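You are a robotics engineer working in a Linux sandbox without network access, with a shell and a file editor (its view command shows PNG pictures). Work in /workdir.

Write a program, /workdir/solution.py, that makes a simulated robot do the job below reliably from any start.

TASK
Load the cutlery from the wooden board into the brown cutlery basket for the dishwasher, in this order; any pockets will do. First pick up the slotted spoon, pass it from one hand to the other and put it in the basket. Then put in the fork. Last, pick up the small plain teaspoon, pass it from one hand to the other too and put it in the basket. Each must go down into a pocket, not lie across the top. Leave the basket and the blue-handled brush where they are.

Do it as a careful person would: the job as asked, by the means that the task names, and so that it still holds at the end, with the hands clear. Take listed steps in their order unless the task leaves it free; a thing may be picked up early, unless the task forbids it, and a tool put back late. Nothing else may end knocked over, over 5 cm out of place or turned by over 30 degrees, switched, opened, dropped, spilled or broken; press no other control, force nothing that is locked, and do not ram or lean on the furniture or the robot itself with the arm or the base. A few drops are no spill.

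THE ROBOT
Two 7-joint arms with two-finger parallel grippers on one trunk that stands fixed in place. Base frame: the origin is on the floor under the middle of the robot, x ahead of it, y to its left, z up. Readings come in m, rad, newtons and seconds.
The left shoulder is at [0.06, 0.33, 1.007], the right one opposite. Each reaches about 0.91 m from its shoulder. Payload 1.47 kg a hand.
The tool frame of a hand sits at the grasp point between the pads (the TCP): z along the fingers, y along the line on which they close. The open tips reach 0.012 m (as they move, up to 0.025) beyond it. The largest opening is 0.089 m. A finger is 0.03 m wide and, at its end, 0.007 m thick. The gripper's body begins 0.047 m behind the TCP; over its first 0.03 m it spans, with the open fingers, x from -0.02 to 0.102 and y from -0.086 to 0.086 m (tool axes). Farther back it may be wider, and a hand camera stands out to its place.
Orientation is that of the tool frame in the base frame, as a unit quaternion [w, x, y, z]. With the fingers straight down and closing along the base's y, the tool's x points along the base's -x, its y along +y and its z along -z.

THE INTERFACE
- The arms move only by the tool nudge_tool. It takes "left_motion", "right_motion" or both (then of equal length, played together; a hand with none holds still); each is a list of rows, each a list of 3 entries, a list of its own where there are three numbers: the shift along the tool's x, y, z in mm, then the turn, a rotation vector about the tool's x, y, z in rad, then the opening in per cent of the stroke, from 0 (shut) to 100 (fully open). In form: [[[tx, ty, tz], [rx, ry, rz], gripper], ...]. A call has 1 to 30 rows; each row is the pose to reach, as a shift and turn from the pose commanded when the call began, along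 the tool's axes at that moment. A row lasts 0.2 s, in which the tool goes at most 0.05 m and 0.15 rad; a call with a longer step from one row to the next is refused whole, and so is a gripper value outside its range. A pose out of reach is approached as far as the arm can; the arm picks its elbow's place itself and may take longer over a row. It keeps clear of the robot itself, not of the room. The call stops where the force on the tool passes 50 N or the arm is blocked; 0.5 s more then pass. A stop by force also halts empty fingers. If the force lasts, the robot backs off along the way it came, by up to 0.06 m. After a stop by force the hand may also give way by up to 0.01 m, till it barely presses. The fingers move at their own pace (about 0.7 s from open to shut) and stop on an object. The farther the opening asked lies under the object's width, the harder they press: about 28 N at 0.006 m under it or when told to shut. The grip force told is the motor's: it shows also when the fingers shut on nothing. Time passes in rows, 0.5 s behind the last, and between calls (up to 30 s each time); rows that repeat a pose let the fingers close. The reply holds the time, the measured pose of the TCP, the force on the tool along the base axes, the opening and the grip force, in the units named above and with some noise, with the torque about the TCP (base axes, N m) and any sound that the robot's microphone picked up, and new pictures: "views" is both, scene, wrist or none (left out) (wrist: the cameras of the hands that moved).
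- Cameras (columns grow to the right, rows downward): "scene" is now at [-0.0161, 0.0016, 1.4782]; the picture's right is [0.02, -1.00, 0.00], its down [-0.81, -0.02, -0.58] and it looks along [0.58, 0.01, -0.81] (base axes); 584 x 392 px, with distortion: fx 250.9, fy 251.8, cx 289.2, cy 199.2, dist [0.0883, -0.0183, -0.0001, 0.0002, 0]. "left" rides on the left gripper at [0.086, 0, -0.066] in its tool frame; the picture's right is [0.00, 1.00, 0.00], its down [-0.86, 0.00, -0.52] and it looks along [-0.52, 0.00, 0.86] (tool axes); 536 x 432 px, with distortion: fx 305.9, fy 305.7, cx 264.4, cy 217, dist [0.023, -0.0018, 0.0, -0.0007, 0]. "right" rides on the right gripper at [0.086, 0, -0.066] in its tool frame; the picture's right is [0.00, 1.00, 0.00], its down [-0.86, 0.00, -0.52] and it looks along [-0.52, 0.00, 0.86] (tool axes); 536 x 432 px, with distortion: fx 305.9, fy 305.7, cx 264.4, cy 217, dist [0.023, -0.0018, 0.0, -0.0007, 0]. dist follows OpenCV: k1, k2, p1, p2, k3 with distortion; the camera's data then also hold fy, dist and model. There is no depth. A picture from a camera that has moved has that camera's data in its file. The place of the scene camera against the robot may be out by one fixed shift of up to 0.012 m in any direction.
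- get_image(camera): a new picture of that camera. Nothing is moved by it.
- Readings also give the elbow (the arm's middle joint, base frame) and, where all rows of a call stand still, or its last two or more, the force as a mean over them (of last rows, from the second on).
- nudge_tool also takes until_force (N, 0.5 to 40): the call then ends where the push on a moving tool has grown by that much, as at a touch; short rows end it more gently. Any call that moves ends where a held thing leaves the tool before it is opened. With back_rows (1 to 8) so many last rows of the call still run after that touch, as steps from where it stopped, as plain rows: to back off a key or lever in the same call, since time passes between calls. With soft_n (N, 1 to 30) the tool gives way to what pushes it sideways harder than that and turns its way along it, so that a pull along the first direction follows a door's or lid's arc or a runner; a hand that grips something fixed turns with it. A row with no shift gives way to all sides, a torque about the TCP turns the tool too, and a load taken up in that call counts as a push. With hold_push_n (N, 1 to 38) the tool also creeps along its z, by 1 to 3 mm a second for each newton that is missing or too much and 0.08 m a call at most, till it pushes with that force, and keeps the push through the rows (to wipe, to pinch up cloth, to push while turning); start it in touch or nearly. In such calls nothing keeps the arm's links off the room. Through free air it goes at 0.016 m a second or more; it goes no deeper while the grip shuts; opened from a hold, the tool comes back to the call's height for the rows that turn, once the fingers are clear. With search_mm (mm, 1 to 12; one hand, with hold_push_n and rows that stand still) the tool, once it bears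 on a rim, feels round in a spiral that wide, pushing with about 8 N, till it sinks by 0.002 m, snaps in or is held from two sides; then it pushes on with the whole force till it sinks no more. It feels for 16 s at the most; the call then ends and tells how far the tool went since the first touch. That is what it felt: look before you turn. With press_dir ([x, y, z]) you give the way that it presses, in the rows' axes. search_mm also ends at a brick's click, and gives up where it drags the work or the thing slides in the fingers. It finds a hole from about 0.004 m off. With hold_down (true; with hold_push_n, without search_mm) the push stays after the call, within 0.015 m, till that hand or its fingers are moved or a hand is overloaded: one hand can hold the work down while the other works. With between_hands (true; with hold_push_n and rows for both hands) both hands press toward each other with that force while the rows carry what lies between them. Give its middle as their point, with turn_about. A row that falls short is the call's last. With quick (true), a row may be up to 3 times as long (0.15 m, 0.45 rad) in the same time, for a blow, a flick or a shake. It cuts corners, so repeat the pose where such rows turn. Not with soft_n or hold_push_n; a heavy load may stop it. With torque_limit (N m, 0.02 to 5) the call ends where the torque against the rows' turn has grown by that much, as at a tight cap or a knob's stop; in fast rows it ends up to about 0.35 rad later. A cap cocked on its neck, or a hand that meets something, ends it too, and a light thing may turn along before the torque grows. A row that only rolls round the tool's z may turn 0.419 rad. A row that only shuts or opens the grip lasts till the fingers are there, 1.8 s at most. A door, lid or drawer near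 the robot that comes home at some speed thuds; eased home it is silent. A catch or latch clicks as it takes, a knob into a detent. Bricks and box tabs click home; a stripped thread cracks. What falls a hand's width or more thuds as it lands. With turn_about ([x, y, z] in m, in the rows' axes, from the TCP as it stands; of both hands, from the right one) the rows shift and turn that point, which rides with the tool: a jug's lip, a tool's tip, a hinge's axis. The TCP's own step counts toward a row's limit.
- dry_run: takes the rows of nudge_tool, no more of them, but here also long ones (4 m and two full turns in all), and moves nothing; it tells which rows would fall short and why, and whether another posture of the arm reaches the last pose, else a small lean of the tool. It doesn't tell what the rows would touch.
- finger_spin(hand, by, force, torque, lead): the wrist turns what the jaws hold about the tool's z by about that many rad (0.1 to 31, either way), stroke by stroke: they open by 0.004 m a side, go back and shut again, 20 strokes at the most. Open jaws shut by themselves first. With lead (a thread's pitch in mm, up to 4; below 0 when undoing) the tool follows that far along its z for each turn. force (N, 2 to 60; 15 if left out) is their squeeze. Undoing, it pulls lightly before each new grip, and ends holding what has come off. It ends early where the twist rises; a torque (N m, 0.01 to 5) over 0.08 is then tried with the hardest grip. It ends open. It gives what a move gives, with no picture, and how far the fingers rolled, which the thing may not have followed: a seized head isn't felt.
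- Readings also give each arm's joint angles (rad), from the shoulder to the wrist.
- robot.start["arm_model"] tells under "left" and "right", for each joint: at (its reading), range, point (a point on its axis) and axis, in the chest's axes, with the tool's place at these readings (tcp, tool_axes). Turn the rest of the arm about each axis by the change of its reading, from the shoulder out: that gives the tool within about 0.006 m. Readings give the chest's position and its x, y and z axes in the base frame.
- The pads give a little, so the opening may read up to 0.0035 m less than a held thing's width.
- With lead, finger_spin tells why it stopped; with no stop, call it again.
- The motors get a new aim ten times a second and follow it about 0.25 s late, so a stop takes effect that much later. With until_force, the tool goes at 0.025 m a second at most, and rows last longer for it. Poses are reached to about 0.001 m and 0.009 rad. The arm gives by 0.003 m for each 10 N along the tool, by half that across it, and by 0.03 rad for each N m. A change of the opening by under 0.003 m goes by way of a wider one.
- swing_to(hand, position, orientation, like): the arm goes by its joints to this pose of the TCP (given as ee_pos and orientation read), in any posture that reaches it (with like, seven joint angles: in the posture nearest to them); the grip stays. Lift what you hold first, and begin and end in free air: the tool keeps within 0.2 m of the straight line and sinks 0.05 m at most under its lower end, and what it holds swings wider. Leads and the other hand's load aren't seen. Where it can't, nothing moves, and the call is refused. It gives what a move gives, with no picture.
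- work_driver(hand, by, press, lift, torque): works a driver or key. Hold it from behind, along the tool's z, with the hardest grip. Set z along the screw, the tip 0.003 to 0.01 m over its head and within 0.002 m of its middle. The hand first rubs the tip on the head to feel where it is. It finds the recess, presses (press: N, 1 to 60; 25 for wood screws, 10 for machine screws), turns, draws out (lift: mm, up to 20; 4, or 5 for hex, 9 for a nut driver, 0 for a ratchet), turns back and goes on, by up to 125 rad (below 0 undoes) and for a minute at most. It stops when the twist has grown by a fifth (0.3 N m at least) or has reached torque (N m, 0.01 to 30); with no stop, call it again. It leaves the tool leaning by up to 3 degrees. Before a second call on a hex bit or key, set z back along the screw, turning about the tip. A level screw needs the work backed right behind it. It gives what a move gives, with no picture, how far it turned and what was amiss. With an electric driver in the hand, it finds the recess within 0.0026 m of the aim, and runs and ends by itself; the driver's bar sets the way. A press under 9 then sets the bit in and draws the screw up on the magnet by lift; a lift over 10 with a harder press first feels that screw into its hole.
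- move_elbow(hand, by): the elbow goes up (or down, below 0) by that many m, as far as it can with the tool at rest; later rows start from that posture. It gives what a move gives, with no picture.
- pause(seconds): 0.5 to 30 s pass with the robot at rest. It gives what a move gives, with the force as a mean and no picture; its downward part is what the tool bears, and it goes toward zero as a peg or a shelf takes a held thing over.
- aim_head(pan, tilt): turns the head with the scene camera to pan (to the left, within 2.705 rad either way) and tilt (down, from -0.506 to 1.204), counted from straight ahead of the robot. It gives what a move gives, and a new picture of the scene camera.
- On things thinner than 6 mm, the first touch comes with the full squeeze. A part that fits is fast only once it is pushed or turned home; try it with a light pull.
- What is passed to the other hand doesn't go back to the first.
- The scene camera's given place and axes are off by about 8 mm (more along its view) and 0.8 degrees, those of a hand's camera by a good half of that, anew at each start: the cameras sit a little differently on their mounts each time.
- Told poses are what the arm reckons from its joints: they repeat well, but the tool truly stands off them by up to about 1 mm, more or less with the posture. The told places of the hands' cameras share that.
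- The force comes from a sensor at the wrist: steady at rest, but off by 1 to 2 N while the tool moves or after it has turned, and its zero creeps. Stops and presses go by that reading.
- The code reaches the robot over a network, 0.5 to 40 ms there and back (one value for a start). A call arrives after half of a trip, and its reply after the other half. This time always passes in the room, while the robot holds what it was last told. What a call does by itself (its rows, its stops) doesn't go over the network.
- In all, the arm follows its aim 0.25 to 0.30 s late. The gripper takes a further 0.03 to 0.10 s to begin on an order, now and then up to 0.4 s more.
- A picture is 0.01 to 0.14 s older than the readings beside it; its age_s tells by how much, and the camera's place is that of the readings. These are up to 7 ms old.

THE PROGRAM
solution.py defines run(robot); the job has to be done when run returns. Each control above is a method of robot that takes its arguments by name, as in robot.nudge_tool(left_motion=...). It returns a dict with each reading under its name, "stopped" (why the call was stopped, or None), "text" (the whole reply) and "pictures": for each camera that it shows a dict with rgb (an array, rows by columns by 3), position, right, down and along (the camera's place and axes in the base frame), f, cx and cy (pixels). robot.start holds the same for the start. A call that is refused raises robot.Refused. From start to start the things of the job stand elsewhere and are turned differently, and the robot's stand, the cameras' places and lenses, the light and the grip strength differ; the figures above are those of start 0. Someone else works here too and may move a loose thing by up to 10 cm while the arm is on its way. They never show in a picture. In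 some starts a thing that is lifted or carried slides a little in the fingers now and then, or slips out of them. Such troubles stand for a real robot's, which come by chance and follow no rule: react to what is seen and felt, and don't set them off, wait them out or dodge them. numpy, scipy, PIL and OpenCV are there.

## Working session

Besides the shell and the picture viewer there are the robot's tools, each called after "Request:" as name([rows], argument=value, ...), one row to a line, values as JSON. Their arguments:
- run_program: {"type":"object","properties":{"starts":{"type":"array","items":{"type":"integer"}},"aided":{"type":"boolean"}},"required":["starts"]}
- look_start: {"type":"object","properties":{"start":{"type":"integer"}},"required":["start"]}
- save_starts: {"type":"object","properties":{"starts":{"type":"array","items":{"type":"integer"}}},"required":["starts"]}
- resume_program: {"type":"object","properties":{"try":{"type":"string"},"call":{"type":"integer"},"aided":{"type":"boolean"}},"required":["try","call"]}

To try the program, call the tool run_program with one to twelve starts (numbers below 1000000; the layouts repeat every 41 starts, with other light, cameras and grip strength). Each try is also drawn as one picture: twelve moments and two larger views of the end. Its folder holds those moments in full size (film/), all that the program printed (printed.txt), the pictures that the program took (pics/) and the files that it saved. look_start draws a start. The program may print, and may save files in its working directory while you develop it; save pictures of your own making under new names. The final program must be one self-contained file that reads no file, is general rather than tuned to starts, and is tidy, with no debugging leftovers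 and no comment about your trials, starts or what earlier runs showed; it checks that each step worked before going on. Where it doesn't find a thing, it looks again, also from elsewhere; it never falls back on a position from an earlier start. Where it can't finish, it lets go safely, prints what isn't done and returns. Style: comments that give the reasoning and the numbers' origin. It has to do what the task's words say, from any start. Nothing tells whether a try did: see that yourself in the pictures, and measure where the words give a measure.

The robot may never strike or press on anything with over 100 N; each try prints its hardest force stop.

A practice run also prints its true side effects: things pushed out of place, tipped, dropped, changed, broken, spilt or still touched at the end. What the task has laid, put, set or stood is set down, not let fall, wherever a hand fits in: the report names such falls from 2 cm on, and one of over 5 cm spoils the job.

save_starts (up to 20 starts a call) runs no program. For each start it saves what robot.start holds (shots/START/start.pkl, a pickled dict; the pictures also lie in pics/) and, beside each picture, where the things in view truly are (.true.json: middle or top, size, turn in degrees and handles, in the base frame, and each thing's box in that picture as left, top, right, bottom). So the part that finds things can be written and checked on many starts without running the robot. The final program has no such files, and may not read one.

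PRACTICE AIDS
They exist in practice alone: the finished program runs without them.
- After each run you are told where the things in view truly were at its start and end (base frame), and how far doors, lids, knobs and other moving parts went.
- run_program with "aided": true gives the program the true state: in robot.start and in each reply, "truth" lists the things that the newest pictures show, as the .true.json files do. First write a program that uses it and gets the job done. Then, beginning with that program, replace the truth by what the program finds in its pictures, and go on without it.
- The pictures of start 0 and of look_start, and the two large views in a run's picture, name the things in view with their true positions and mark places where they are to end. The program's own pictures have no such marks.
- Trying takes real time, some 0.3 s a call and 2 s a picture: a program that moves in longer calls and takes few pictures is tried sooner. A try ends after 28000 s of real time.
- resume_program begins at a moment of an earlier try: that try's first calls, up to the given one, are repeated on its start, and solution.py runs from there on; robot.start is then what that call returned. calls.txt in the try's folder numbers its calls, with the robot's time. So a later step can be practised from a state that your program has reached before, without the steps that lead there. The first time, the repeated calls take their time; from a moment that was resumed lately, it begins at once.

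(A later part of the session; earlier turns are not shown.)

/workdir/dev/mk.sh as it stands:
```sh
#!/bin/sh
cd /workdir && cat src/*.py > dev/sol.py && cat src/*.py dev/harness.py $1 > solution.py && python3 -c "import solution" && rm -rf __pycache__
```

```bash
cd /workdir; cat src/40_arm.py src/50_plan.py
```

```text
# ------------------------------------------------------------------------------------------
# One arm: what it can reach, and how it is moved.
# ------------------------------------------------------------------------------------------

class Setback(Exception):
    """A step did not work as planned."""


class Slip(Setback):
    """A piece has left the fingers."""


class Postponed(Setback):
    """A move was not begun, so what a hand holds sits in it as before."""


Posture = namedtuple("Posture", "elbow wrist twist bend roll")


class Arm:
    ROW_STEP, ROW_TURN, ROWS = 0.04, 0.13, 30  # nudge_tool allows 0.05 m, 0.15 rad and 30 rows

    def __init__(self, robot, side, readings):
        self.robot, self.side, self.readings = robot, side, readings
        self.asked = STROKE              # the opening last asked for
        self.piece = self.hold = None    # what it holds, and the pose of that in the tool frame
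        self.lost_at = None              # where the tool was when it last lost a piece
        self.barred = []                 # goals that it has failed to reach
        self.camera = HandCamera(self)
        model = robot.start["arm_model"][side]
        points, axes = np.array(model["point"]), np.array(model["axis"])
        chest_axes = np.array(robot.start["chest axes"])
        self.shoulder = robot.start["chest position"] + points[0] @ chest_axes
        self.upper_arm = norm(points[3] - points[0])
        self.forearm = norm(points[4] - points[3])
        # The forearm is cranked: it rolls about an axis at an angle to the line elbow - wrist.
        self.crank = np.arccos(abs(axes[4] @ unit(points[4] - points[3])))
        to_tcp = model["tcp"] - points[4]
        self.hand_length = abs(to_tcp @ axes[6])
        self.wrist_offset = norm(np.cross(to_tcp, axes[6]))
        self.roll_sense = np.sign(axes[6] @ model["tool_axes"][2])  # the arms mirror each other

    # -- readings

    @property
    def pose(self):
        w, x, y, z = self.readings[self.side + "_orientation"]
        pose = shift(self.readings[self.side + "_ee_pos"])
        pose[:3, :3] = Rotation.from_quat([x, y, z, w]).as_matrix()
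        return pose

    @property
    def opening(self):
        return self.readings[self.side + "_grip_width"]

    @property
    def joints(self):
        return self.readings[self.side + "_joint angles"]

    @property
    def load(self):
        """Points of the held piece, in the tool frame."""
        return apply(self.hold, self.piece.points) if self.piece else NOTHING

    def check_hold(self):
        if self.piece and self.opening < EMPTY:
            self.piece, self.lost_at = None, self.pose[:3, 3]
            raise Slip(f"it slipped out of the {self.side} hand")

    # -- reach

    def posture(self, poses):
        """Elbow, wrist, and the angles of joints 5 to 7 at tool poses, with the elbow up."""
        tool_x, tool_y, tool_z, tcp = np.moveaxis(poses[..., :3, :], -1, 0)
        wrist = top = tcp - self.hand_length * tool_z
        for _ in range(3):  # the wrist's offset depends on the forearm's direction, and back
            span = norm(wrist - self.shoulder, axis=-1, keepdims=True)
            out = (wrist - self.shoulder) / span
            up = unit(Z - out[..., 2:] * out)
            cosine = (span**2 + self.forearm**2 - self.upper_arm**2) / (2 * span * self.forearm)
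            dip = np.arccos(np.clip(cosine, -1, 1))
            axis = np.cos(dip + self.crank) * out - np.sin(dip + self.crank) * up
            wrist = top - self.wrist_offset * unit(axis - dot(axis, tool_z)[..., None] * tool_z)
        elbow = wrist - self.forearm * (np.cos(dip) * out - np.sin(dip) * up)
        level = np.cross(up, out)
        twist = np.arctan2(dot(level, tool_z), dot(np.cross(level, axis), tool_z))
        bend = np.arccos(np.clip(dot(axis, tool_z), -1, 1))
        roll = np.arctan2(-dot(axis, tool_y), dot(axis, tool_x))
        return Posture(elbow, wrist, twist, bend, roll)

    def strain(self, poses):
        """How near tool poses are to the arm's limits; infinite for those beyond them."""
        _, wrist, twist, bend, roll = self.posture(poses)
        span = wrist - self.shoulder
        failures = sum((norm(poses[..., :3, 3] - goal[:3, 3], axis=-1) < 0.08)
                       & (norm(poses - goal, axis=(-2, -1)) < 0.6) for goal in self.barred)
        return (penalty(norm(span, axis=-1) / (self.upper_arm + self.forearm), 0.92, 0.985)
                + penalty(norm(span[..., :2], axis=-1), 0.27, 0.17)  # cramped over its shoulder
                + penalty(abs(twist), 1.7, 2.5)                      # joint 5 ends at 3.05
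                + penalty(bend, 0.8, 0.4)                            # the wrist is singular at 0
                + penalty(bend, 2.3, 2.7)                            # and folded up at pi
                + penalty(abs(roll), 2.4, 3.0)                       # joint 7 ends at 3.05
                + 2 * failures)                                      # within 8 cm and 25 degrees

    def gap(self, poses, opening, points):
        """The least distance of hand and forearm from the points, over all these tool poses."""
        poses, boxes, gaps = np.reshape(poses, (-1, 4, 4)), hand_boxes(opening), []
        for pose in poses:
            gaps.append(gap_to_boxes(boxes, apply(inv(pose), points)))
            if gaps[-1] == 0:
                return 0.0
        for pose, elbow, wrist in zip(poses, *self.posture(poses)[:2]):
            gaps += [gap_to_line(end, wrist, points) - LINK_RADIUS
                     for end in (elbow, apply(pose, -0.2 * Z))]
        return min(gaps)

    # -- moves

    def _motion(self, poses):
        """The poses as the rows that nudge_tool and dry_run take."""
        rows, angle = [], np.zeros(3)
        for step in inv(self.pose) @ np.array(poses):
            short = turn_of(step)  # past half a turn, it has to go on the long way round
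            angle = min((short, short - 2 * np.pi * unit(short)), key=lambda way: norm(way - angle))
            rows.append([(1000 * step[:3, 3]).tolist(), angle.tolist(),
                         float(np.clip(100 * self.asked / STROKE, 0, 100))])
        return {self.side + "_motion": rows}

    def _nudge(self, poses, **options):
        """Send one row for each pose; tell why the call was stopped, if it was."""
        self.readings.update(self.robot.nudge_tool(**self._motion(poses), **options))
        self.check_hold()
        return self.readings["stopped"]

    def _rows_apart(self, start, goal, step=ROW_STEP):
        way = inv(start) @ goal
        return max(norm(way[:3, 3]) / step, norm(turn_of(way)) / self.ROW_TURN)

    def _follow(self, goals, step, **options):
        """Go through the poses on straight lines, and check the arrival unless it was stopped."""
        poses = []
        for start, goal in zip((self.pose, *goals), goals):
            way, count = inv(start) @ goal, int(self._rows_apart(start, goal, step)) + 1
            poses += [start @ shift(way[:3, 3] * part) @ turn(turn_of(way) * part)
                      for part in np.arange(1, count + 1) / count]
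        for first in range(0, len(poses), self.ROWS):
            rows = poses[first:first + self.ROWS]
            stopped = self._nudge(rows, **options)
            if stopped:
                return stopped
            miss = inv(self.pose) @ rows[-1]
            if norm(miss[:3, 3]) > 0.008 or norm(turn_of(miss)) > 0.018:  # what a row can make up
                self.barred.append(goals[-1])
                raise Setback(f"the {self.side} hand fell short of its goal")
        return None

    def move(self, *goals):
        stopped = self._follow(goals, self.ROW_STEP)
        if stopped:
            self.barred.append(goals[-1])
            raise Setback(stopped)

    def touch(self, *goals, force, step=0.005):
        """Go through the poses slowly until the tool meets something; tell whether it did."""
        return bool(self._follow(goals, step, until_force=force))

    def drag(self, stroke, force):
        """Draw the tool along a level stroke while it presses down."""
        start = self.pose
        self._nudge(shift(along([0 * Z, stroke], 0.005)) @ start, hold_push_n=force,
                    press_dir=(-start[2, :3]).tolist())

    def _sweep(self, goal):
        """Poses on the straight way to the goal. Each of the wrist's joints turns evenly from its
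        first angle to its last, so that it meets neither its end nor the singular posture."""
        start = self.pose
        first, last = (np.array(self.posture(pose)[2:]) for pose in (start, goal))
        joint_7 = self.roll_sense * self.joints[6]
        first[2] = joint_7 + wrap(first[2] - joint_7)

        def wrist_turn(part):
            twist, bend, roll = first + part * (last - first)
            return turn(Z * twist) @ turn(-Y * bend) @ turn(Z * roll)

        forearm = start @ inv(wrist_turn(0))
        way = inv(forearm) @ goal @ inv(wrist_turn(1))

        def poses(count):
            return [forearm @ shift(way[:3, 3] * part) @ turn(turn_of(way) * part)
                    @ wrist_turn(part) for part in np.linspace(0, 1, count + 1)]

        rough = poses(4)
        return poses(int(4.4 * max(map(self._rows_apart, rough, rough[1:]))) + 1)

    def clear_height(self, pose, opening, level, obstacles):
        """The least height of the TCP at which hand, forearm and load pass 2 cm over the level,
        and over all obstacles that are within 3.5 cm of being under them."""
        elbow, wrist = self.posture(pose)[:2]
        hand = apply(pose, np.vstack([box_points(hand_boxes(opening), 3), self.load]))
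        links = along([apply(pose, -0.15 * Z), wrist, elbow], 0.04)
        rises = []
        for points, radius in ((hand, 0.0), (links, LINK_RADIUS)):
            near = cdist(points[:, :2], obstacles[:, :2]) < radius + 0.035
            under = np.where(near, obstacles[:, 2], level).max(axis=1, initial=level)
            rises.append((under + radius + 0.02 - points[:, 2]).max())
        return pose[2, 3] + max(rises)

    def _within_reach(self, pose):
        """The pose, drawn toward the shoulder at its own height if the arm is too short."""
        for _ in range(3):
            span = self.posture(pose).wrist - self.shoulder
            longest = 0.985 * (self.upper_arm + self.forearm)
            excess = norm(span[:2]) - np.sqrt(max(longest**2 - span[2]**2, 0))
            pose = shift(-max(excess, 0) * unit(span * [1, 1, 0])) @ pose
        return pose

    def travel(self, goal, level, obstacles, opening=None):
        """Go to a pose in one arch that keeps over the level and the obstacles."""
        poses, widest = self._sweep(goal), max(self.opening, opening or 0)
        for _ in range(2):  # drawing a pose in may bring it over something higher
            heights = [max(pose[2, 3], self.clear_height(pose, widest, level, obstacles))
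                       for pose in poses]
            heights = maximum_filter1d(heights, 3)
            heights = np.minimum(np.maximum.accumulate(heights),
                                 np.maximum.accumulate(heights[::-1])[::-1])
            poses = [self._within_reach(shift((height - pose[2, 3]) * Z) @ pose)
                     for pose, height in zip(poses, heights)]
        trial = poses[::len(poses) // (self.ROWS - 1) + 1] + [goal]
        if "fall short" in self.robot.dry_run(**self._motion(trial))["text"]:
            self.barred.append(goal)
            raise Postponed(f"the {self.side} arm cannot go the way that was planned")
        if opening is not None:
            self.asked = opening
        self.move(*poses, goal)
        self._raise_elbow()

    def _raise_elbow(self):
        """The elbow wanders as the hand travels, but all plans count on its being up."""
        off = self.posture(self.pose).elbow - self.readings[self.side + "_elbow"]
        if off[2] > 0.015:  # it has swung aside by about 20 degrees
            self.readings.update(self.robot.move_elbow(hand=self.side, by=float(off[2])))
            self.check_hold()

    def unwind(self):
        """Joints 1 and 3 stand nearly in line and creep against each other toward their ends.
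        A swing on the spot, which needs free air, sets them back."""
        if abs(self.joints[2]) > 0.9:
            with suppress(self.robot.Refused):
                self.readings.update(self.robot.swing_to(
                    hand=self.side, position=self.readings[self.side + "_ee_pos"],
                    orientation=self.readings[self.side + "_orientation"],
                    like=[0, 0, 0, 1.5, 0, 1.5, 0]))

    def take(self, piece, placed, width, back=0.0):
        """Shut the fingers on a piece that has this pose, drawing the tool back meanwhile."""
        self.asked = 0.0
        self._nudge([self.pose @ shift(-back * Z)] * 5)  # they may start 0.5 s late and take 0.7 s
        if self.opening < EMPTY:
            raise Setback(f"the {self.side} hand shut on nothing")
        # The pads give by up to 3.5 mm, and their edge may catch a place where the piece flares.
        if not -0.005 < self.opening - width < 0.009:
            self.release()
            raise Setback(f"the {self.side} hand did not get the part that it went for")
        self.piece, self.hold = piece, inv(self.pose) @ placed

    def release(self):
        """Open the fingers a little, so that they meet nothing beside them."""
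        self.piece, self.asked = None, min(self.opening + RELEASE_PLAY, STROKE)
        self._nudge([self.pose] * 2)


# ------------------------------------------------------------------------------------------
# Planning. Each step weighs a grid of candidate poses and yields the possible ones as tuples
# that begin with their cost, cheapest first. A cost of 1 is about the edge of what is wanted.
# ------------------------------------------------------------------------------------------

BITE = 0.014          # how far the tips pass a piece where the ground leaves them room
FULL_LEAN = 55 * DEG  # at 65 degrees the back of the hand would touch the board
HOVER = 0.035         # the last stretch to a grip runs along the fingers
TAKE_OPENING = 0.044  # the taking hand leaves 2 cm of play on either face of the handle
TAKE_DEPTH = 0.036    # of the handle between its pads, which are 0.04 m long
TAKE_RUN_UP = 0.06    # it lines up with its tips 2.4 cm short of the handle's end

# A way to pinch a piece: how far from the handle's end, the camera's side (0 is toward the
# head), the tool's lean and cant, and how much wider than the piece the fingers come down.
Grip = namedtuple("Grip", "place side lean cant play")


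def in_order(costs, more):
    """Yield (cost, index) from an array of costs; `more(*index)` is the slow part of a cost."""
    waiting = []
    for index in zip(*np.unravel_index(np.argsort(costs, axis=None), np.shape(costs))):
        while waiting and waiting[0][0] <= costs[index]:
            yield heapq.heappop(waiting)
        if np.isinf(costs[index]):
            break
        cost = float(costs[index] + more(*index))
        if np.isfinite(cost):
            heapq.heappush(waiting, (cost, index))
    yield from sorted(waiting)


def merged(plans):
    return heapq.merge(*plans, key=lambda entry: entry[0])


def cheapest(plan, purpose):
    for entry in plan:
        return entry[1:]
    raise Setback(f"found no way to {purpose}")


def viewpoints(arm, counter, points, distances, like, eye_cost):
    """Tool poses whose camera looks down on the points, as (cost, arm, pose).

    Those are preferred that have the wrist rolled as in the pose `like`."""
    camera, target, obstacles = arm.camera, points.mean(axis=0), counter.skyline()
    opening = arm.opening if arm.piece else STROKE
    sighted = np.float32(~camera.blind(opening))
    aim = unit(Z - 0.15 * Y)  # above the picture's middle, since the fingers fill its foot
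    turns = np.array([fingers_down(*angles) for angles in itertools.product(
        degrees(*range(0, 360, 15)), degrees(5, 22, 40, 58), degrees(0, 22, -22))])
    poses = shift(target) @ turns[:, None] @ shift(-apply(camera.mount, np.outer(distances, aim)))
    sights = (poses @ camera.mount)[..., :3, 3] - target
    costs = (arm.strain(poses) + np.arccos(unit(sights)[..., 2] - 1e-9) + 3 * np.array(distances)
             + 0.2 * abs(arm.posture(poses).roll - arm.posture(like).roll))

    def unseen(*index):
        eye = poses[index] @ camera.mount
        pixels = project(camera.lens, apply(inv(eye), points))
        return 4 * (1 - np.nan_to_num(sample(sighted, pixels[None])).mean()) + eye_cost(eye[:3, 3])

    for cost, index in in_order(costs, unseen):
        if poses[index][2, 3] > arm.clear_height(poses[index], opening, counter.level, obstacles):
            yield cost, arm, poses[index]


def behind_basket(counter, points, eye):
    """The part of the points, which lie on the counter, that the basket hides from the eye."""
    rays = (eye - points) / (eye - points)[:, 2:]
    passing = points + rays * np.linspace(0.02, BASKET.height, 4)[:, None, None]
    return (norm(counter.from_basket(passing), axis=2) == 0).any(axis=0).mean()


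def pinch(piece, counter, grip):
    """The tool pose for a grip on a lying piece, the piece's width there, and the tips' bite."""
    lying = counter.lying[piece]
    rear, spot, front = apply(lying, [piece.point(grip.place + k * PAD_HALF) for k in (-1, 0, 1)])
    pose = shift(spot) @ fingers_down(yaw_of(front - rear) + grip.side, grip.lean, grip.cant)
    between = piece.points[np.abs(piece.points[:, 0] - grip.place) < PAD_HALF]
    across = apply(inv(pose) @ lying, between)[:, 1]
    width = max(np.ptp(across), Piece.THICKNESS)
    opening = width + grip.play
    pose = pose @ shift([0.6 * PAD_HALF * np.sign(grip.lean),  # a leaning pad uses its low corner
                         (across.min() + across.max()) / 2, BITE - tip_reach(opening)])
    tips = apply(pose, box_points(hand_boxes(opening)[:2]))
    too_deep = max(counter.ground(tips) - tips[:, 2].min(), 0) / -pose[2, 2]
    return pose @ shift(-too_deep * Z), width, BITE - too_deep


def grips(arm, piece, counter, places):
    """Ways to pinch a lying piece at the places, the best place first, as (cost, arm, grip)."""
    obstacles = counter.obstacles(but=piece)
    ways = list(itertools.starmap(Grip, itertools.product(
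        places, degrees(0, 180), (*degrees(0, 12, -12, 25, -25, 40, -40), FULL_LEAN),
        degrees(0, 10, -10, 22, -22), (0.018, 0.009))))
    costs = np.array([0.15 * places.index(grip.place) + 0.8 * abs(grip.lean) + 3 * abs(grip.cant)
                      + 0.3 * (grip.play < 0.01)
                      + 0.4 * sum(tried.place == grip.place for tried in counter.tried)
                      for grip in ways])

    def awkwardness(index):
        pose, width, bite = pinch(piece, counter, ways[index])
        poses = pose @ shift([0 * Z, -HOVER * Z])
        cost = penalty(bite, 0.006, 0.0) + arm.strain(shift([0 * Z, 0.05 * Z]) @ pose).mean()
        if np.isinf(cost):
            return cost
        room = arm.gap(poses, width + ways[index].play, obstacles)
        return cost + 2 * penalty(room, 0.008, 0.0005)

    return ((cost, arm, ways[index]) for cost, (index,) in in_order(costs, awkwardness))


def from_edge(counter, spots):
    """How far the spots lie within the board's long edges; the counter is little deeper."""
    return BOARD.half[1] - abs(apply(inv(counter.board), spots)[..., 1])


def drags(arm, piece, counter):
    """Ways to set a corner of the shut fingers on either end of a piece that is hemmed in, and
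    to draw that end sideways into the open, as (cost, arm, tool pose, stroke)."""
    lying, obstacles = counter.lying[piece], counter.obstacles(but=piece)
    spots = apply(lying, piece.sections[[8, -10], 1])  # the handle's and the head's broad parts
    strokes = np.outer([0.05, -0.05], unit(np.cross(lying[:3, 0], Z)))
    turns = np.array([fingers_down(yaw, lean)
                      @ shift([0.85 * PAD_HALF * np.sign(lean), 0, -tip_reach(0)])
                      for yaw in degrees(*range(0, 360, 15)) for lean in degrees(-30, 20, 35, 50)])
    poses = shift(spots)[:, None] @ turns
    fences = obstacles
    if counter.ground(spots) < counter.level:
        fences = np.vstack([fences, apply(counter.board, along(rectangle(BOARD.half), 0.01))])

    def hindrance(spot, way, stroke):
        end = spots[spot] + strokes[stroke]
        room = arm.gap(shift([0 * Z, strokes[stroke]]) @ poses[spot, way], 0, obstacles)
        return (penalty(room, 0.008, 0.0005) + norm(end - arm.shoulder)
                + 2 * penalty(cdist([end[:2]], fences[:, :2]).min(), 0.1, 0.02)
                + 2 * ramp(from_edge(counter, end), 0.05, -0.05))

    costs = np.dstack([arm.strain(poses)] * len(strokes))
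    return ((cost, arm, poses[spot, way], strokes[stroke])
            for cost, (spot, way, stroke) in in_order(costs, hindrance))


def board_spots(counter):
    """Spots on the board to handle a piece over, and their cost. A lost piece skids by up to
    0.2 m, and should neither leave the counter nor lodge against the basket."""
    spots = apply(counter.board, list(itertools.product(
        np.linspace(-0.24, 0.24, 9), np.linspace(-0.1, 0.1, 5), [0])))
    apart = norm(counter.from_basket(spots), axis=1)
    edge = ramp(from_edge(counter, spots), 0.2, 0.05) ** 2
    return spots, 2 * edge + 2 * penalty(apart, 0.25, 0.03)


def placings(piece, hold, counter, dips):
    """Poses of a held piece that just touch the board, with its head dipped by these angles
    and the hand above it, and their costs."""
    rolled = turn(X * np.arctan2(-hold[2, 1], -hold[2, 2])) @ shift(-piece.middle)
    turns = np.array([turn(Z * heading) @ turn(Y * dip) @ rolled
                      for heading in degrees(*range(0, 360, 20)) for dip in dips])
    turns[:, 2, 3] -= [apply(turned, piece.points)[:, 2].min() for turned in turns]
    spots, costs = board_spots(counter)
    return (shift(spots)[:, None] @ turns).reshape(-1, 4, 4), np.repeat(costs, len(turns))


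def taking_pose(piece, side):
    """The tool pose, in the piece's frame, that has the handle flat between the pads and in
    line with the fingers. Held so, the piece reaches far down into a pocket."""
    end, inner = piece.point(0.004), piece.point(TAKE_DEPTH)
    slope = np.arctan2(inner[2] - end[2], inner[0] - end[0])
    return (shift(inner) @ turn(Y * (np.pi / 2 - slope)) @ turn(Z * side * np.pi / 2)
            @ shift(-tip_reach(0) * Z))


def meetings(giver, taker, piece, hold, counter):
    """Places for the hands to meet, as (cost, the giver's pose, the taker's pose relative to it).

    They meet in a V, just over the brush's height: what is lost there does not fall far."""
    obstacles = counter.obstacles(but=piece)
    relatives = np.array([hold @ taking_pose(piece, side) for side in (1, -1)])
    hand = box_points(hand_boxes(TAKE_OPENING), 6)
    apart = np.array([gap_to_boxes(hand_boxes(0.03), apply(pose, hand)) for pose in relatives])
    placed, costs = placings(piece, hold, counter, degrees(30, 45))
    givings = shift((BRUSH_HEIGHT + 0.01) * Z) @ placed @ inv(hold)
    takings = givings[:, None, None] @ relatives[:, None] @ shift([0 * Z, -TAKE_RUN_UP * Z])
    # What the taker loses, the taker has to reach: 0.7 m with the fingers straight down.
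    far = np.maximum(norm(givings[:, :2, 3] - taker.shoulder[:2], axis=1) - 0.55, 0)
    # Each wrist keeps to its own side, or the arms would cross.
    abreast = ((taker.posture(takings[:, :, 0]).wrist - giver.posture(givings).wrist[:, None])
               @ unit(taker.shoulder - giver.shoulder))
    costs = ((costs + giver.strain(givings) + 3 * far)[:, None] + penalty(apart, 0.015, 0.004)
             + taker.strain(takings).max(axis=2) + penalty(abreast, 0.36, 0.2))

    def tightness(place, side):
        room = min(giver.gap(givings[place], 0.03, obstacles),
                   taker.gap(takings[place, side], TAKE_OPENING, obstacles))
        return penalty(room, 0.04, 0.012)

    return ((cost, givings[place], relatives[side])
            for cost, (place, side) in in_order(costs, tightness))


def rests(arm, arms, counter, lean):
    """Tool poses that lay the held piece on the board, as (cost, pose).

    It is to lie where each of the arms can pinch its handle with this lean."""
    obstacles, opening = counter.obstacles(), arm.opening + RELEASE_PLAY
    placed, costs = placings(arm.piece, arm.hold, counter, degrees(0, 15, -15, 30))
    poses = placed @ inv(arm.hold)
    lowest = np.minimum((poses[:, 2, :3] @ box_points(hand_boxes(opening)).T).min(axis=1)
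                        + poses[:, 2, 3], arm.posture(poses).wrist[:, 2] - LINK_RADIUS)
    poses[:, 2, 3] += np.maximum(counter.level - lowest, 0)
    falls = (poses @ arm.hold @ shift(arm.piece.middle))[:, 2, 3] - counter.level
    handle = arm.piece.point(0.04)
    pinches = np.array([shift(apply(pose, handle)) @ fingers_down(yaw_of(pose[:, 0]), lean)
                        for pose in placed]) @ shift(-HOVER * Z)
    costs = (costs + arm.strain(poses) + 60 * falls + sum(other.strain(pinches) for other in arms)
             + 0.1 * norm(poses - arm.pose, axis=(1, 2)))

    def tightness(index):
        beside = cdist(apply(poses[index], arm.load)[:, :2], obstacles[:, :2]).min()
        room = min(beside, arm.gap(poses[index], opening, obstacles),
                   *(other.gap(pinches[index], opening, obstacles) for other in arms))
        return 2 * penalty(room, 0.05, 0.01)

    return ((cost, poses[index]) for cost, index in in_order(costs, tightness))


def pocket_costs(counter):
    """Pockets near the counter's edge are shunned: the basket may jut out there, and a piece
    that slips may bounce to the floor. Filling them in pairs leaves the hand room at the rest."""
    costs = 3 * ramp(from_edge(counter, apply(counter.basket, POCKETS)), 0.2, -0.05) ** 2
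    for pocket in counter.loaded.values():
        costs += 0.5 / len(counter.loaded) * (POCKETS[:, 0] != POCKETS[pocket, 0])
        costs[pocket] = np.inf
    return costs - costs.min()


def lowerings(arm, piece, hold, opening, counter, limit=np.inf):
    """Ways down into a free pocket, as (cost, pocket, tool poses in the basket's frame).

    The poses have the piece's foot over the rim, just over it, well down, and at its deepest."""
    obstacles = counter.obstacles(but=piece)
    top, foot = sorted(apply(hold, [piece.point(0), piece.point(piece.length)]),
                       key=lambda end: norm(end - tip_reach(0) * Z))
    points, (x, y, z) = apply(hold, piece.points), unit(foot - top)
    paths, costs = [], []
    for yaw, tilt in itertools.product(degrees(*range(0, 360, 15)), degrees(*range(-30, 31, 10))):
        turned = fingers_down(yaw, tilt - np.arctan2(x, z), np.arcsin(y)) @ shift(-foot)
        # The foot enters in the pocket's middle. If the piece is tilted, the foot drifts
        # to one side on its way down by as much as the part at the rim does to the other.
        sink = 0.5 * np.tan(tilt) * turn(Z * yaw)[:3, 0] - Z
        for short in (0.0, 0.012, 0.024):  # of the floor, where the rim is in the hand's way
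            depth = POCKET_DEPTH - short
            paths.append(shift([0.03 * Z, 0.01 * Z, 0.7 * depth * sink, depth * sink]) @ turned)
            inside = np.vstack([apply(pose, points) for pose in paths[-1][2:]])
            play = (POCKET_HALF - np.abs(inside[inside[:, 2] < 0, :2])).min()
            costs.append(0.3 * abs(tilt) + 70 * short + penalty(play, 0.022, 0.002))
    paths = shift(POCKETS)[:, None, None] @ np.array(paths)
    # A piece that was picked up by one end may have sagged toward the line of the fingers, by up
    # to 0.4 rad. Its foot should then still come down over the basket, not beside it.
    sagged = paths[:, :, 1, :2] @ np.r_[foot + 0.4 * (norm(foot) * Z - z * foot), 1]
    overboard = (np.abs(sagged) > BASKET.half - 0.01).any(axis=2)
    costs = (pocket_costs(counter)[:, None] + costs + 0.5 * overboard
             + arm.strain(counter.basket @ paths[:, :, ::3]).max(axis=2))
    costs[costs > limit] = np.inf

    def tightness(pocket, way):
        room = arm.gap(counter.basket @ paths[pocket, way, [3, 2]], opening + RELEASE_PLAY, obstacles)
        return 2 * penalty(room, 0.018, 0.003)

    return ((cost, int(index[0]), paths[index]) for cost, index in in_order(costs, tightness))


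def stagings(arm, goal, counter):
    """Tool poses low over the board that are already turned like the goal, as (cost, pose)."""
    obstacles = counter.skyline()
    spots, costs = board_spots(counter)
    poses = shift(spots - min(apply(goal, arm.load), key=lambda point: point[2])) @ goal
    way = sum(norm(poses[:, :3, 3] - end[:3, 3], axis=1) for end in (arm.pose, goal))

    def strain_when_clear(index):
        poses[index, 2, 3] = arm.clear_height(poses[index], arm.opening, counter.level, obstacles)
        return arm.strain(poses[index])

    return ((cost, poses[index]) for cost, index in in_order(costs + 2 * way, strain_when_clear))
```

```bash
cd /workdir; cat src/60_job.py; cat dev/sum.py
```

```text
# ------------------------------------------------------------------------------------------
# The job.
# ------------------------------------------------------------------------------------------

class Job:
    USUAL_LEVEL = 0.9  # of kitchen counters: only the first guess, the board's size tells the rest

    def __init__(self, robot):
        self.robot = robot
        readings = dict(robot.start)
        self.arms = [Arm(robot, side, readings) for side in ("left", "right")]
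        self.taker, self.giver = self.arms
        self.counter = None
        self.head_error = np.eye(4)  # takes what the head's camera sees to where the hands' see it
        self.to_do = list(PIECES)    # the pieces not yet known to be in the basket
        self.passed = set()          # the pieces that the taker has had from the giver
        self.laid_down = None        # the piece that lies as a hand has laid it
        self.upset = False           # whether a setback has left the hands in doubt

    # -- getting about

    def go(self, arm, pose, opening=None):
        arm.travel(pose, self.counter.level, self.counter.skyline(), opening)

    def park(self, arm):
        """Take a hand up and out to its own side, away from the counter and the head's view."""
        pose = shift(arm.shoulder + [0.22, 0.2 * np.sign(arm.shoulder[1]), 0.2]) @ fingers_down(0)
        if norm(arm.pose - pose) < 0.03:
            return
        if self.counter:
            self.go(arm, pose)
        else:  # nothing has been seen yet, so it keeps over the height of a basket
            arm.travel(pose, self.USUAL_LEVEL + BASKET.height, NOTHING)
        arm.unwind()

    def go_alone(self, arm, pose, opening=None):
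        for other in self.arms:
            if other is not arm or (abs(arm.joints[2]) > 2.2 and not arm.piece):
                self.park(other)
        self.go(arm, pose, opening)

    # -- looking

    def look(self, arms, points, distances, like=None, eye_cost=lambda eye: 0):
        """A picture of the points, by whichever of the arms has the best view."""
        arm, pose = cheapest(merged(
            viewpoints(arm, self.counter, points, distances, arm.pose if like is None else like,
                       eye_cost) for arm in arms), "look there")
        self.go_alone(arm, pose, None if arm.piece else STROKE)
        return arm.camera.picture()

    def head_picture(self, reply):
        data = reply["pictures"]["scene"]
        return Picture(data, self.head_error @ told_pose(data), colour_cast(data["rgb"], 1.0))

    def glance(self):
        """The rough poses of the board and the basket, from the head's camera."""
        for arm in self.arms:
            self.park(arm)
        for pan, tilt in ((0, 0.85), (0.5, 0.85), (-0.5, 0.85), (0, 0.6), (0.9, 0.7), (-0.9, 0.7)):
            picture = self.head_picture(self.robot.aim_head(pan=pan, tilt=tilt))
            ahead = np.array([0.6, 0, self.USUAL_LEVEL])  # 0.9 m around this is all within reach
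            board, board_seen = find_box(BOARD, picture, picture.wood(), ahead, 0.9, 0.04)
            ahead[2] = board[2, 3] - BOARD.height + BASKET.height
            basket, basket_seen = find_box(BASKET, picture, picture.basket(), ahead, 0.9, 0.01)
            if min(board_seen, basket_seen) > 0.55:
                return board, basket
        raise Setback("did not find the board and the basket")

    def survey(self):
        """Find everything. The hand that is nearer to the basket is the one to take."""
        board, basket = self.glance()
        self.counter = counter = Counter(board, basket)
        self.taker, self.giver = sorted(self.arms,
                                        key=lambda arm: arm.shoulder @ (board - basket)[:3, 3])
        pictures = [self.view_board(arm) for arm in (self.giver, self.taker)]
        counter.board, seen = fit(BOARD.outline, board, [(p, p.wood()) for p in pictures],
                                  (0.03, 0.03, 0.03, 0, 0, 0.1), reach=30)
        if seen < 0.25:
            raise Setback("the hands' cameras did not make out the board's edges")
        self.measure_basket()
        self.head_error = counter.basket @ inv(basket) @ self.head_error
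        counter.lying = self.spot_pieces(pictures[:1], counter.board[:3, 3], 0.35)

    def view_board(self, arm):
        """A picture of the whole board, with the hand's camera calibrated."""
        board = self.counter.board
        picture = self.look([arm], apply(board, along(rectangle(BOARD.half), 0.04)), (0.43, 0.5))
        tool = arm.pose
        # A finger that stood against the dark floor shows in a closer look at the board.
        for part in (0.5, 0.25, 0.7):
            if not arm.camera.calibrated:
                spots = apply(board, np.outer([part, -part], BOARD.half[0] * X))
                nearer = min(spots, key=lambda spot: norm(spot - arm.shoulder))
                self.look([arm], nearer[None], (0.2, 0.26))
        if not arm.camera.calibrated:
            raise Setback(f"the {arm.side} hand's camera did not make out the fingers")
        picture.pose = tool @ arm.camera.mount
        return picture

    def measure_basket(self):
        """Find the basket anew, from above, and return the picture."""
        counter = self.counter
        rim = apply(counter.basket, along(rectangle(BASKET.half + 0.04), 0.03))
        centre = np.r_[counter.basket[:2, 3], counter.level - BOARD.height + BASKET.height]
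        for distances in ((0.3, 0.35, 0.4), (0.45, 0.5), (0.26,)):
            picture = self.look([self.holder() or self.taker], rim, distances)
            basket, seen = find_box(BASKET, picture, picture.basket(), centre, 0.4, 0.005)
            if seen > 0.5:
                # It looks the same turned end for end; its pockets keep their numbers.
                counter.basket = basket @ turn(Z * np.pi * (basket[:, 0] @ counter.basket[:, 0] < 0))
                counter.basket[2, 3] = centre[2]
                return picture
        raise Setback("the basket is not where it was")

    def check_basket(self):
        """Make sure with the head's camera, which needs no move, that nobody has moved it."""
        known, picture = self.counter.basket, self.head_picture(self.robot.get_image(camera="scene"))
        evidence = picture.basket()
        basket, seen = find_box(BASKET, picture, evidence, known[:3, 3], 0.4, 0)
        if (norm((basket - known)[:3, 3]) > 0.012
                and seen > agreement(BASKET.outline, known, picture, evidence) + 0.05):
            self.measure_basket()
            if norm((self.counter.basket - known)[:3, 3]) > 0.01:
                raise Postponed("the basket has been moved")

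    def spot_pieces(self, pictures, centre, within):
        """Note where the pictures show the brush, and return the poses of the pieces in them."""
        counter = self.counter
        grid = plan_grid(counter.board[:3, 3] + BRUSH_HEIGHT * Z, 0.4, 0.006)
        for picture in pictures:
            blue = sample(picture.blue(), picture.project(grid - BRUSH_HEIGHT / 2 * Z))
            counter.blue = np.where(np.isnan(blue), counter.blue, blue)
        counter.brush = grid[counter.blue > 0.5]
        centre = np.r_[centre[:2], counter.ground(centre) + 0.008]  # a flat piece's mean height
        views = [(picture, picture.steel(counter)) for picture in pictures]
        return find_pieces(self.to_do, views, centre, within)

    def examine(self, piece, arms, like=None):
        """Measure how a piece lies, from two close views, one from either side of it.

        Returns how far that is from what was known of it."""
        counter, lying = self.counter, self.counter.lying[piece]
        points, pictures = apply(lying, piece.points), []

        def bearing(eye):
            return np.arctan2(np.cross(lying[:3, 0], eye - lying[:3, 3])[2], eye[2] - lying[2, 3])

        def eye_cost(eye):
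            parallax = np.array([abs(bearing(eye) - bearing(p.pose[:3, 3])) for p in pictures])
            return 3 * behind_basket(counter, points, eye) + 2 * penalty(parallax, 0.4, 0).sum()

        for _ in range(2):
            pictures.append(self.look(arms, points, (0.22, 0.28, 0.35), like, eye_cost))
        del counter.lying[piece]
        counter.lying.update(self.spot_pieces(pictures, apply(lying, piece.middle), 0.2))
        if piece not in counter.lying:
            raise Setback("it is not where it was")
        return piece.distance(counter.lying[piece], lying)

    def shows(self, picture, piece, spot):
        """Whether a missing piece lies near the spot. A shadow fools one view, but not three."""
        found = self.spot_pieces([picture], spot, 0.35)
        if piece in found:
            self.counter.lying[piece] = found[piece]
            with suppress(Setback):
                self.examine(piece, self.arms)
                return True
            self.counter.lying.pop(piece, None)
        return False

    def search_for(self, piece):
        """Look where a piece was lost, then all over the board and round the basket."""
        counter = self.counter
        lost = [arm.lost_at for arm in self.arms if arm.lost_at is not None]
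        for spot in (*lost, *apply(counter.board, np.outer([0, 0.2, -0.2], X)),
                     *apply(counter.basket, along(rectangle(BASKET.half + 0.06), 0.25)[:-1])):
            spot = np.r_[spot[:2], counter.level]
            area = plan_grid(spot, 0.16, 0.06).reshape(-1, 3)
            with suppress(Setback):
                picture = self.look(self.arms, area, (0.36, 0.43),
                                    eye_cost=lambda eye: 3 * behind_basket(counter, area, eye))
                if self.shows(picture, piece, spot):
                    return
        if not any(norm(counter.from_basket(spot)) < 0.05 for spot in lost):
            raise Setback("it is nowhere to be seen")
        # Steel mirrors the basket's brown, so a piece can hardly be seen inside it.
        counter.loaded[piece] = cdist(apply(counter.basket, POCKETS), lost).min(axis=1).argmin()
        counter.strays.append(piece)

    # -- picking up and laying down

    def holder(self):
        return next((arm for arm in (self.taker, self.giver) if arm.piece), None)

    def awaits_passing(self, piece):
        return piece.to_pass and piece not in self.passed

    def hands_for(self, piece):
        """The hands that can take the next step with a piece. Once passed, it never goes back."""
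        if not piece.to_pass:
            return self.arms
        return [self.giver] if self.awaits_passing(piece) else [self.taker]

    def choose_grip(self, piece):
        """The best arm and grip for a lying piece, and whether they serve for its next step.

        Rather than take that step awkwardly, it is better to lay the piece down anew, once."""
        counter, passing = self.counter, self.awaits_passing(piece)
        places = piece.necks if passing else piece.ends
        least, best, kinds = np.inf if piece is self.laid_down else 2.5, None, set()
        for cost, arm, grip in merged(grips(arm, piece, counter, places)
                                      for arm in self.hands_for(piece)):
            if cost > least - 0.2:
                break
            kind = (arm, grip.place, grip.side, grip.lean)  # the rest matters little afterward
            if kind not in kinds:
                kinds.add(kind)
                pose, width, _ = pinch(piece, counter, grip)
                hold = inv(pose) @ counter.lying[piece]
                onward = (meetings(arm, self.taker, piece, hold, counter) if passing
                          else lowerings(arm, piece, hold, width, counter, least - cost))
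                total = cost + next(onward, [np.inf])[0]
                if total < least:
                    least, best = total, (arm, grip, True)
        if best:
            return best
        arms = [self.taker] if piece in self.passed else self.arms
        for _, arm, grip in merged(grips(arm, piece, counter, piece.necks + piece.ends)
                                   for arm in arms):
            return arm, grip, False
        if self.examine(piece, arms) < 0.006:  # it does lie as was thought
            self.draw_out(piece, arms)
        raise Postponed("no hand fitted round it")

    def draw_out(self, piece, arms):
        """Set a finger on a piece that is hemmed in, and draw it into the open."""
        arm, pose, stroke = cheapest(merged(drags(arm, piece, self.counter) for arm in arms),
                                     "get at it")
        self.go_alone(arm, shift(HOVER * Z) @ pose, 0.0)
        arm.touch(shift(-0.01 * Z) @ pose, force=3, step=0.003)
        arm.drag(stroke, force=4)
        arm.move(shift(HOVER * Z) @ arm.pose)
        self.examine(piece, arms)

    def still_lies(self, piece, arm):
        """Whether the hand's camera shows the piece as it was measured: somebody may have moved
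        it while the hand was on its way. The fit's own scatter is under 4 mm."""
        known, picture = self.counter.lying[piece], arm.camera.picture()
        view = picture, picture.steel(self.counter)
        pose, _ = fit(piece.outline, known, [view], (0.01, 0.01, 0, 0, 0, 0.1), piece.middle, 20)
        return likeness(piece, pose, *view) > 0.6 and piece.distance(pose, known) < 0.005

    def line_up(self, piece):
        """Measure a piece, choose a grip and bring the hand to just short of it."""
        counter = self.counter
        arm, grip, serves = self.choose_grip(piece)
        for attempt in range(4):
            surprise = self.examine(piece, [arm], pinch(piece, counter, grip)[0])
            if surprise > 0.006:
                arm, grip, serves = self.choose_grip(piece)
            if surprise < 0.02:  # or else the views were aimed amiss
                pose, width, _ = pinch(piece, counter, grip)
                self.go_alone(arm, pose @ shift(-HOVER * Z), width + grip.play)
                if self.still_lies(piece, arm) or attempt >= 2:  # the fingers may be hiding it
                    return arm, grip, serves
        raise Setback("it lay differently at every look")

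    def pick_up(self, piece):
        counter = self.counter
        arm, grip, serves = self.line_up(piece)
        pose, width, _ = pinch(piece, counter, grip)
        counter.tried.append(grip)
        if not arm.touch(pose @ shift(-0.012 * Z), force=3):
            arm.touch(pose @ shift(0.01 * Z), force=3, step=0.003)
        if (inv(pose) @ arm.pose)[2, 3] < -0.008:  # the board's height is known to 4 mm
            raise Setback("the fingers came down on something")
        arm.take(piece, counter.lying[piece], width,
                 max(tip_reach(width) - tip_reach(arm.opening), 0))
        del counter.lying[piece], counter.tried[:]
        self.laid_down = self.taker.lost_at = self.giver.lost_at = None
        # The basket's walls lean outward: what lies against them is drawn away as it rises.
        away = min(counter.from_basket(apply(arm.pose, arm.load)), key=norm)
        aside = unit(counter.from_basket(arm.pose[:3, 3])) * max(0.04 - norm(away), 0)
        arm.move(shift(0.03 * Z + aside) @ arm.pose)
        if not serves:
            self.lay_down(arm, 0.02)
            raise Postponed("it lay awkwardly, and has been laid down anew")

    def lay_down(self, arm, play=0.07):
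        """Lay the held piece on the board; it may hang lower than is known, by the play."""
        piece = arm.piece
        arms = [self.giver if self.awaits_passing(piece) else self.taker]
        pose, = cheapest(rests(arm, arms, self.counter, FULL_LEAN * (piece in self.passed)),
                         "lay it down")
        self.go_alone(arm, shift(play * Z) @ pose)
        arm.touch(shift(-0.012 * Z) @ pose, force=3)
        self.counter.lying[piece], self.laid_down = pose @ arm.hold, piece
        self.let_go(arm)

    def let_go(self, arm):
        arm.release()
        with suppress(Setback):  # at the end of its reach the hand may not get all the way
            arm.move(arm.pose @ shift(-TAKE_RUN_UP * Z))

    # -- passing

    def pass_over(self, piece):
        giver, taker = self.giver, self.taker
        if not giver.piece:
            raise Setback("the wrong hand has it")
        giving, relative = cheapest(meetings(giver, taker, piece, giver.hold, self.counter),
                                    "pass it")
        self.go_alone(giver, giving)
        taking = giver.pose @ relative
        self.go(taker, taking @ shift(-TAKE_RUN_UP * Z), TAKE_OPENING)
        giver.check_hold()
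        if taker.touch(taking, force=4):
            raise Setback("the taking hand met something")
        giver.check_hold()
        taker.take(piece, giver.pose @ giver.hold, Piece.THICKNESS)
        giver.release()
        self.passed.add(piece)
        giver.move(giver.pose @ shift(-0.05 * Z))
        taker.check_hold()

    # -- putting in

    def put_in(self, arm):
        counter, piece = self.counter, arm.piece
        pocket, path = cheapest(lowerings(arm, piece, arm.hold, arm.opening, counter), "lower it")
        over, entry, deep, deepest = counter.basket @ path
        self.turn_upright(arm, over)
        self.go_alone(arm, over)
        self.check_basket()
        if norm(arm.pose - over) > 0.03:
            self.go(arm, over)
        if not arm.touch(entry, deep, force=2):
            arm.touch(deepest, shift(-0.012 * Z) @ deepest, force=2, step=0.003)
        # It may have slid out of the fingers by 2 cm, and so reach the floor early. What stops
        # higher up has met something else, and would fall too far.
        if apply(inv(counter.basket) @ arm.pose, arm.load)[:, 2].min() > 0.032 - POCKET_DEPTH:
            arm.barred.append(over)
            arm.move(entry, over)
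            raise Setback("it met something on its way into the pocket")
        arm.release()
        counter.loaded[piece] = pocket
        with suppress(Setback):
            arm.move(shift(0.03 * Z) @ arm.pose @ shift(-0.05 * Z))

    def check_loaded(self, piece):
        """Look from above that the basket stands as before, and the piece has not fallen out."""
        counter = self.counter
        if self.shows(self.measure_basket(), piece, counter.basket[:3, 3]):
            del counter.loaded[piece]
            raise Setback("it lies beside the basket")

    def turn_upright(self, arm, goal):
        """Make the turn for the goal low over the open board, not beside or over the basket."""
        for _, pose in itertools.islice(stagings(arm, goal, self.counter), 1):
            self.go_alone(arm, pose)

    # -- the whole

    def load_next(self):
        """Take the steps that are still to be taken with the next piece."""
        counter, piece = self.counter, self.to_do[0]
        if not (self.holder() or piece in counter.lying or piece in counter.loaded):
            self.search_for(piece)
        if piece in counter.lying:
            self.pick_up(piece)
        if self.holder() and self.awaits_passing(piece):
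            self.pass_over(piece)
        if self.holder():
            self.put_in(self.holder())
            self.check_loaded(piece)
        self.to_do.remove(piece)
        if piece in counter.strays:
            print(f"{piece.name}: not confirmed; it fell over the basket and lies nowhere else")
        else:
            print(f"{piece.name}: in the basket")

    def regroup(self):
        """After a setback, get the hands clear and the piece to where it can be tried again."""
        for arm in self.arms:
            with suppress(Setback):
                arm.check_hold()
            if not arm.piece and arm.pose[2, 3] < self.counter.level + 0.2:
                self.let_go(arm)
        if self.holder():
            self.lay_down(self.holder())

    def persist(self, name, step):
        """Try a step until it works; tell whether it did.

        Slips come by chance, but any other setback that keeps coming is taken to be for good."""
        setbacks = []
        while len(setbacks) < 40:
            try:
                if self.upset and self.counter:
                    self.regroup()
                self.upset = False
                step()
                return True
            except (Setback, self.robot.Refused) as setback:
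                print(f"{name}: {setback}")
                self.upset |= not isinstance(setback, Postponed)
                setbacks.append(str(setback))
                if setbacks.count(str(setback)) > 5 and not isinstance(setback, Slip):
                    break
        return False

    def withdraw(self):
        if self.holder():
            self.lay_down(self.holder())
        for arm in self.arms:
            self.park(arm)


def run(robot):
    job = Job(robot)
    if job.persist("looking round", job.survey):
        while job.to_do and job.persist(job.to_do[0].name, job.load_next):
            pass
    job.persist("withdrawing", job.withdraw)
    if job.to_do:
        print("Not done: loading the", ", the ".join(piece.name for piece in job.to_do))
import itertools,sys,glob,re,pickle,numpy as np
# compact view of runs: setbacks, and where the pieces truly ended in the basket's frame
SH={'it slipped out of the left hand':'slipL','it slipped out of the right hand':'slipR','it lay awkwardly, and has been laid down anew':'relay','not confirmed; it fell over the basket and lies nowhere else':'STRAY','in the basket':'OK'}
for pat in sys.argv[1:]:
  for d in sorted(glob.glob(f'/workdir/runs/{pat}_start*'),key=lambda s:int(s.split('start')[-1])):
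    try: L=open(d+'/out.txt').read().splitlines()
    except FileNotFoundError: L=['[0 t=0] '+l for l in open(d+'/printed.txt').read().splitlines()]+['']
    s=[]
    for l in L[:-1]:
        m=re.match(r'\[(\d+) t=\d+\] (\S.*)',l)
        if not m:
            if '  . ' not in l and l: s.append('\n'+l)
            continue
        a,_,b=m[2].partition(': ')
        s.append('inj' if a.startswith('INJECT') else f"{m[1]}{a[0]}:{SH[b]}" if b in SH else f"<{m[1]} {m[2][:150]}>")
    end=''
    try:
        T={}
        for _,_,r in pickle.load(open(d+'/log.pkl','rb'))[0]: T.update({t['name']:t for t in r.get('truth',[])})
        B=T['cutlery basket']; a=np.radians(B['yaw']+90); R=np.array([[np.cos(a),np.sin(a)],[-np.sin(a),np.cos(a)]])
        for n in('slotted spoon','fork','teaspoon'):
            q=R@(np.array(T[n]['centre'])-B['centre'])[:2]; z=T[n]['centre'][2]
            if abs(q[0])>0.195 or abs(q[1])>0.078 or not 0.9<z<0.975: end+=f" OUT {n} {np.round(q*1000)} z{z} tilt {T[n]['tilt']}"
    except Exception: pass
    print(d.split('/')[-1],' '.join(s),end)
```

```bash
cd /workdir; sh dev/mk.sh; ls runs | sed 's/.*start//' | sort -n | uniq | tr '\n' ' '
```

```text
0 1 2 3 4 5 6 7 8 9 10 11 12 13 14 15 16 17 18 19 42 43 44 46 48 49 52 56 58 
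```

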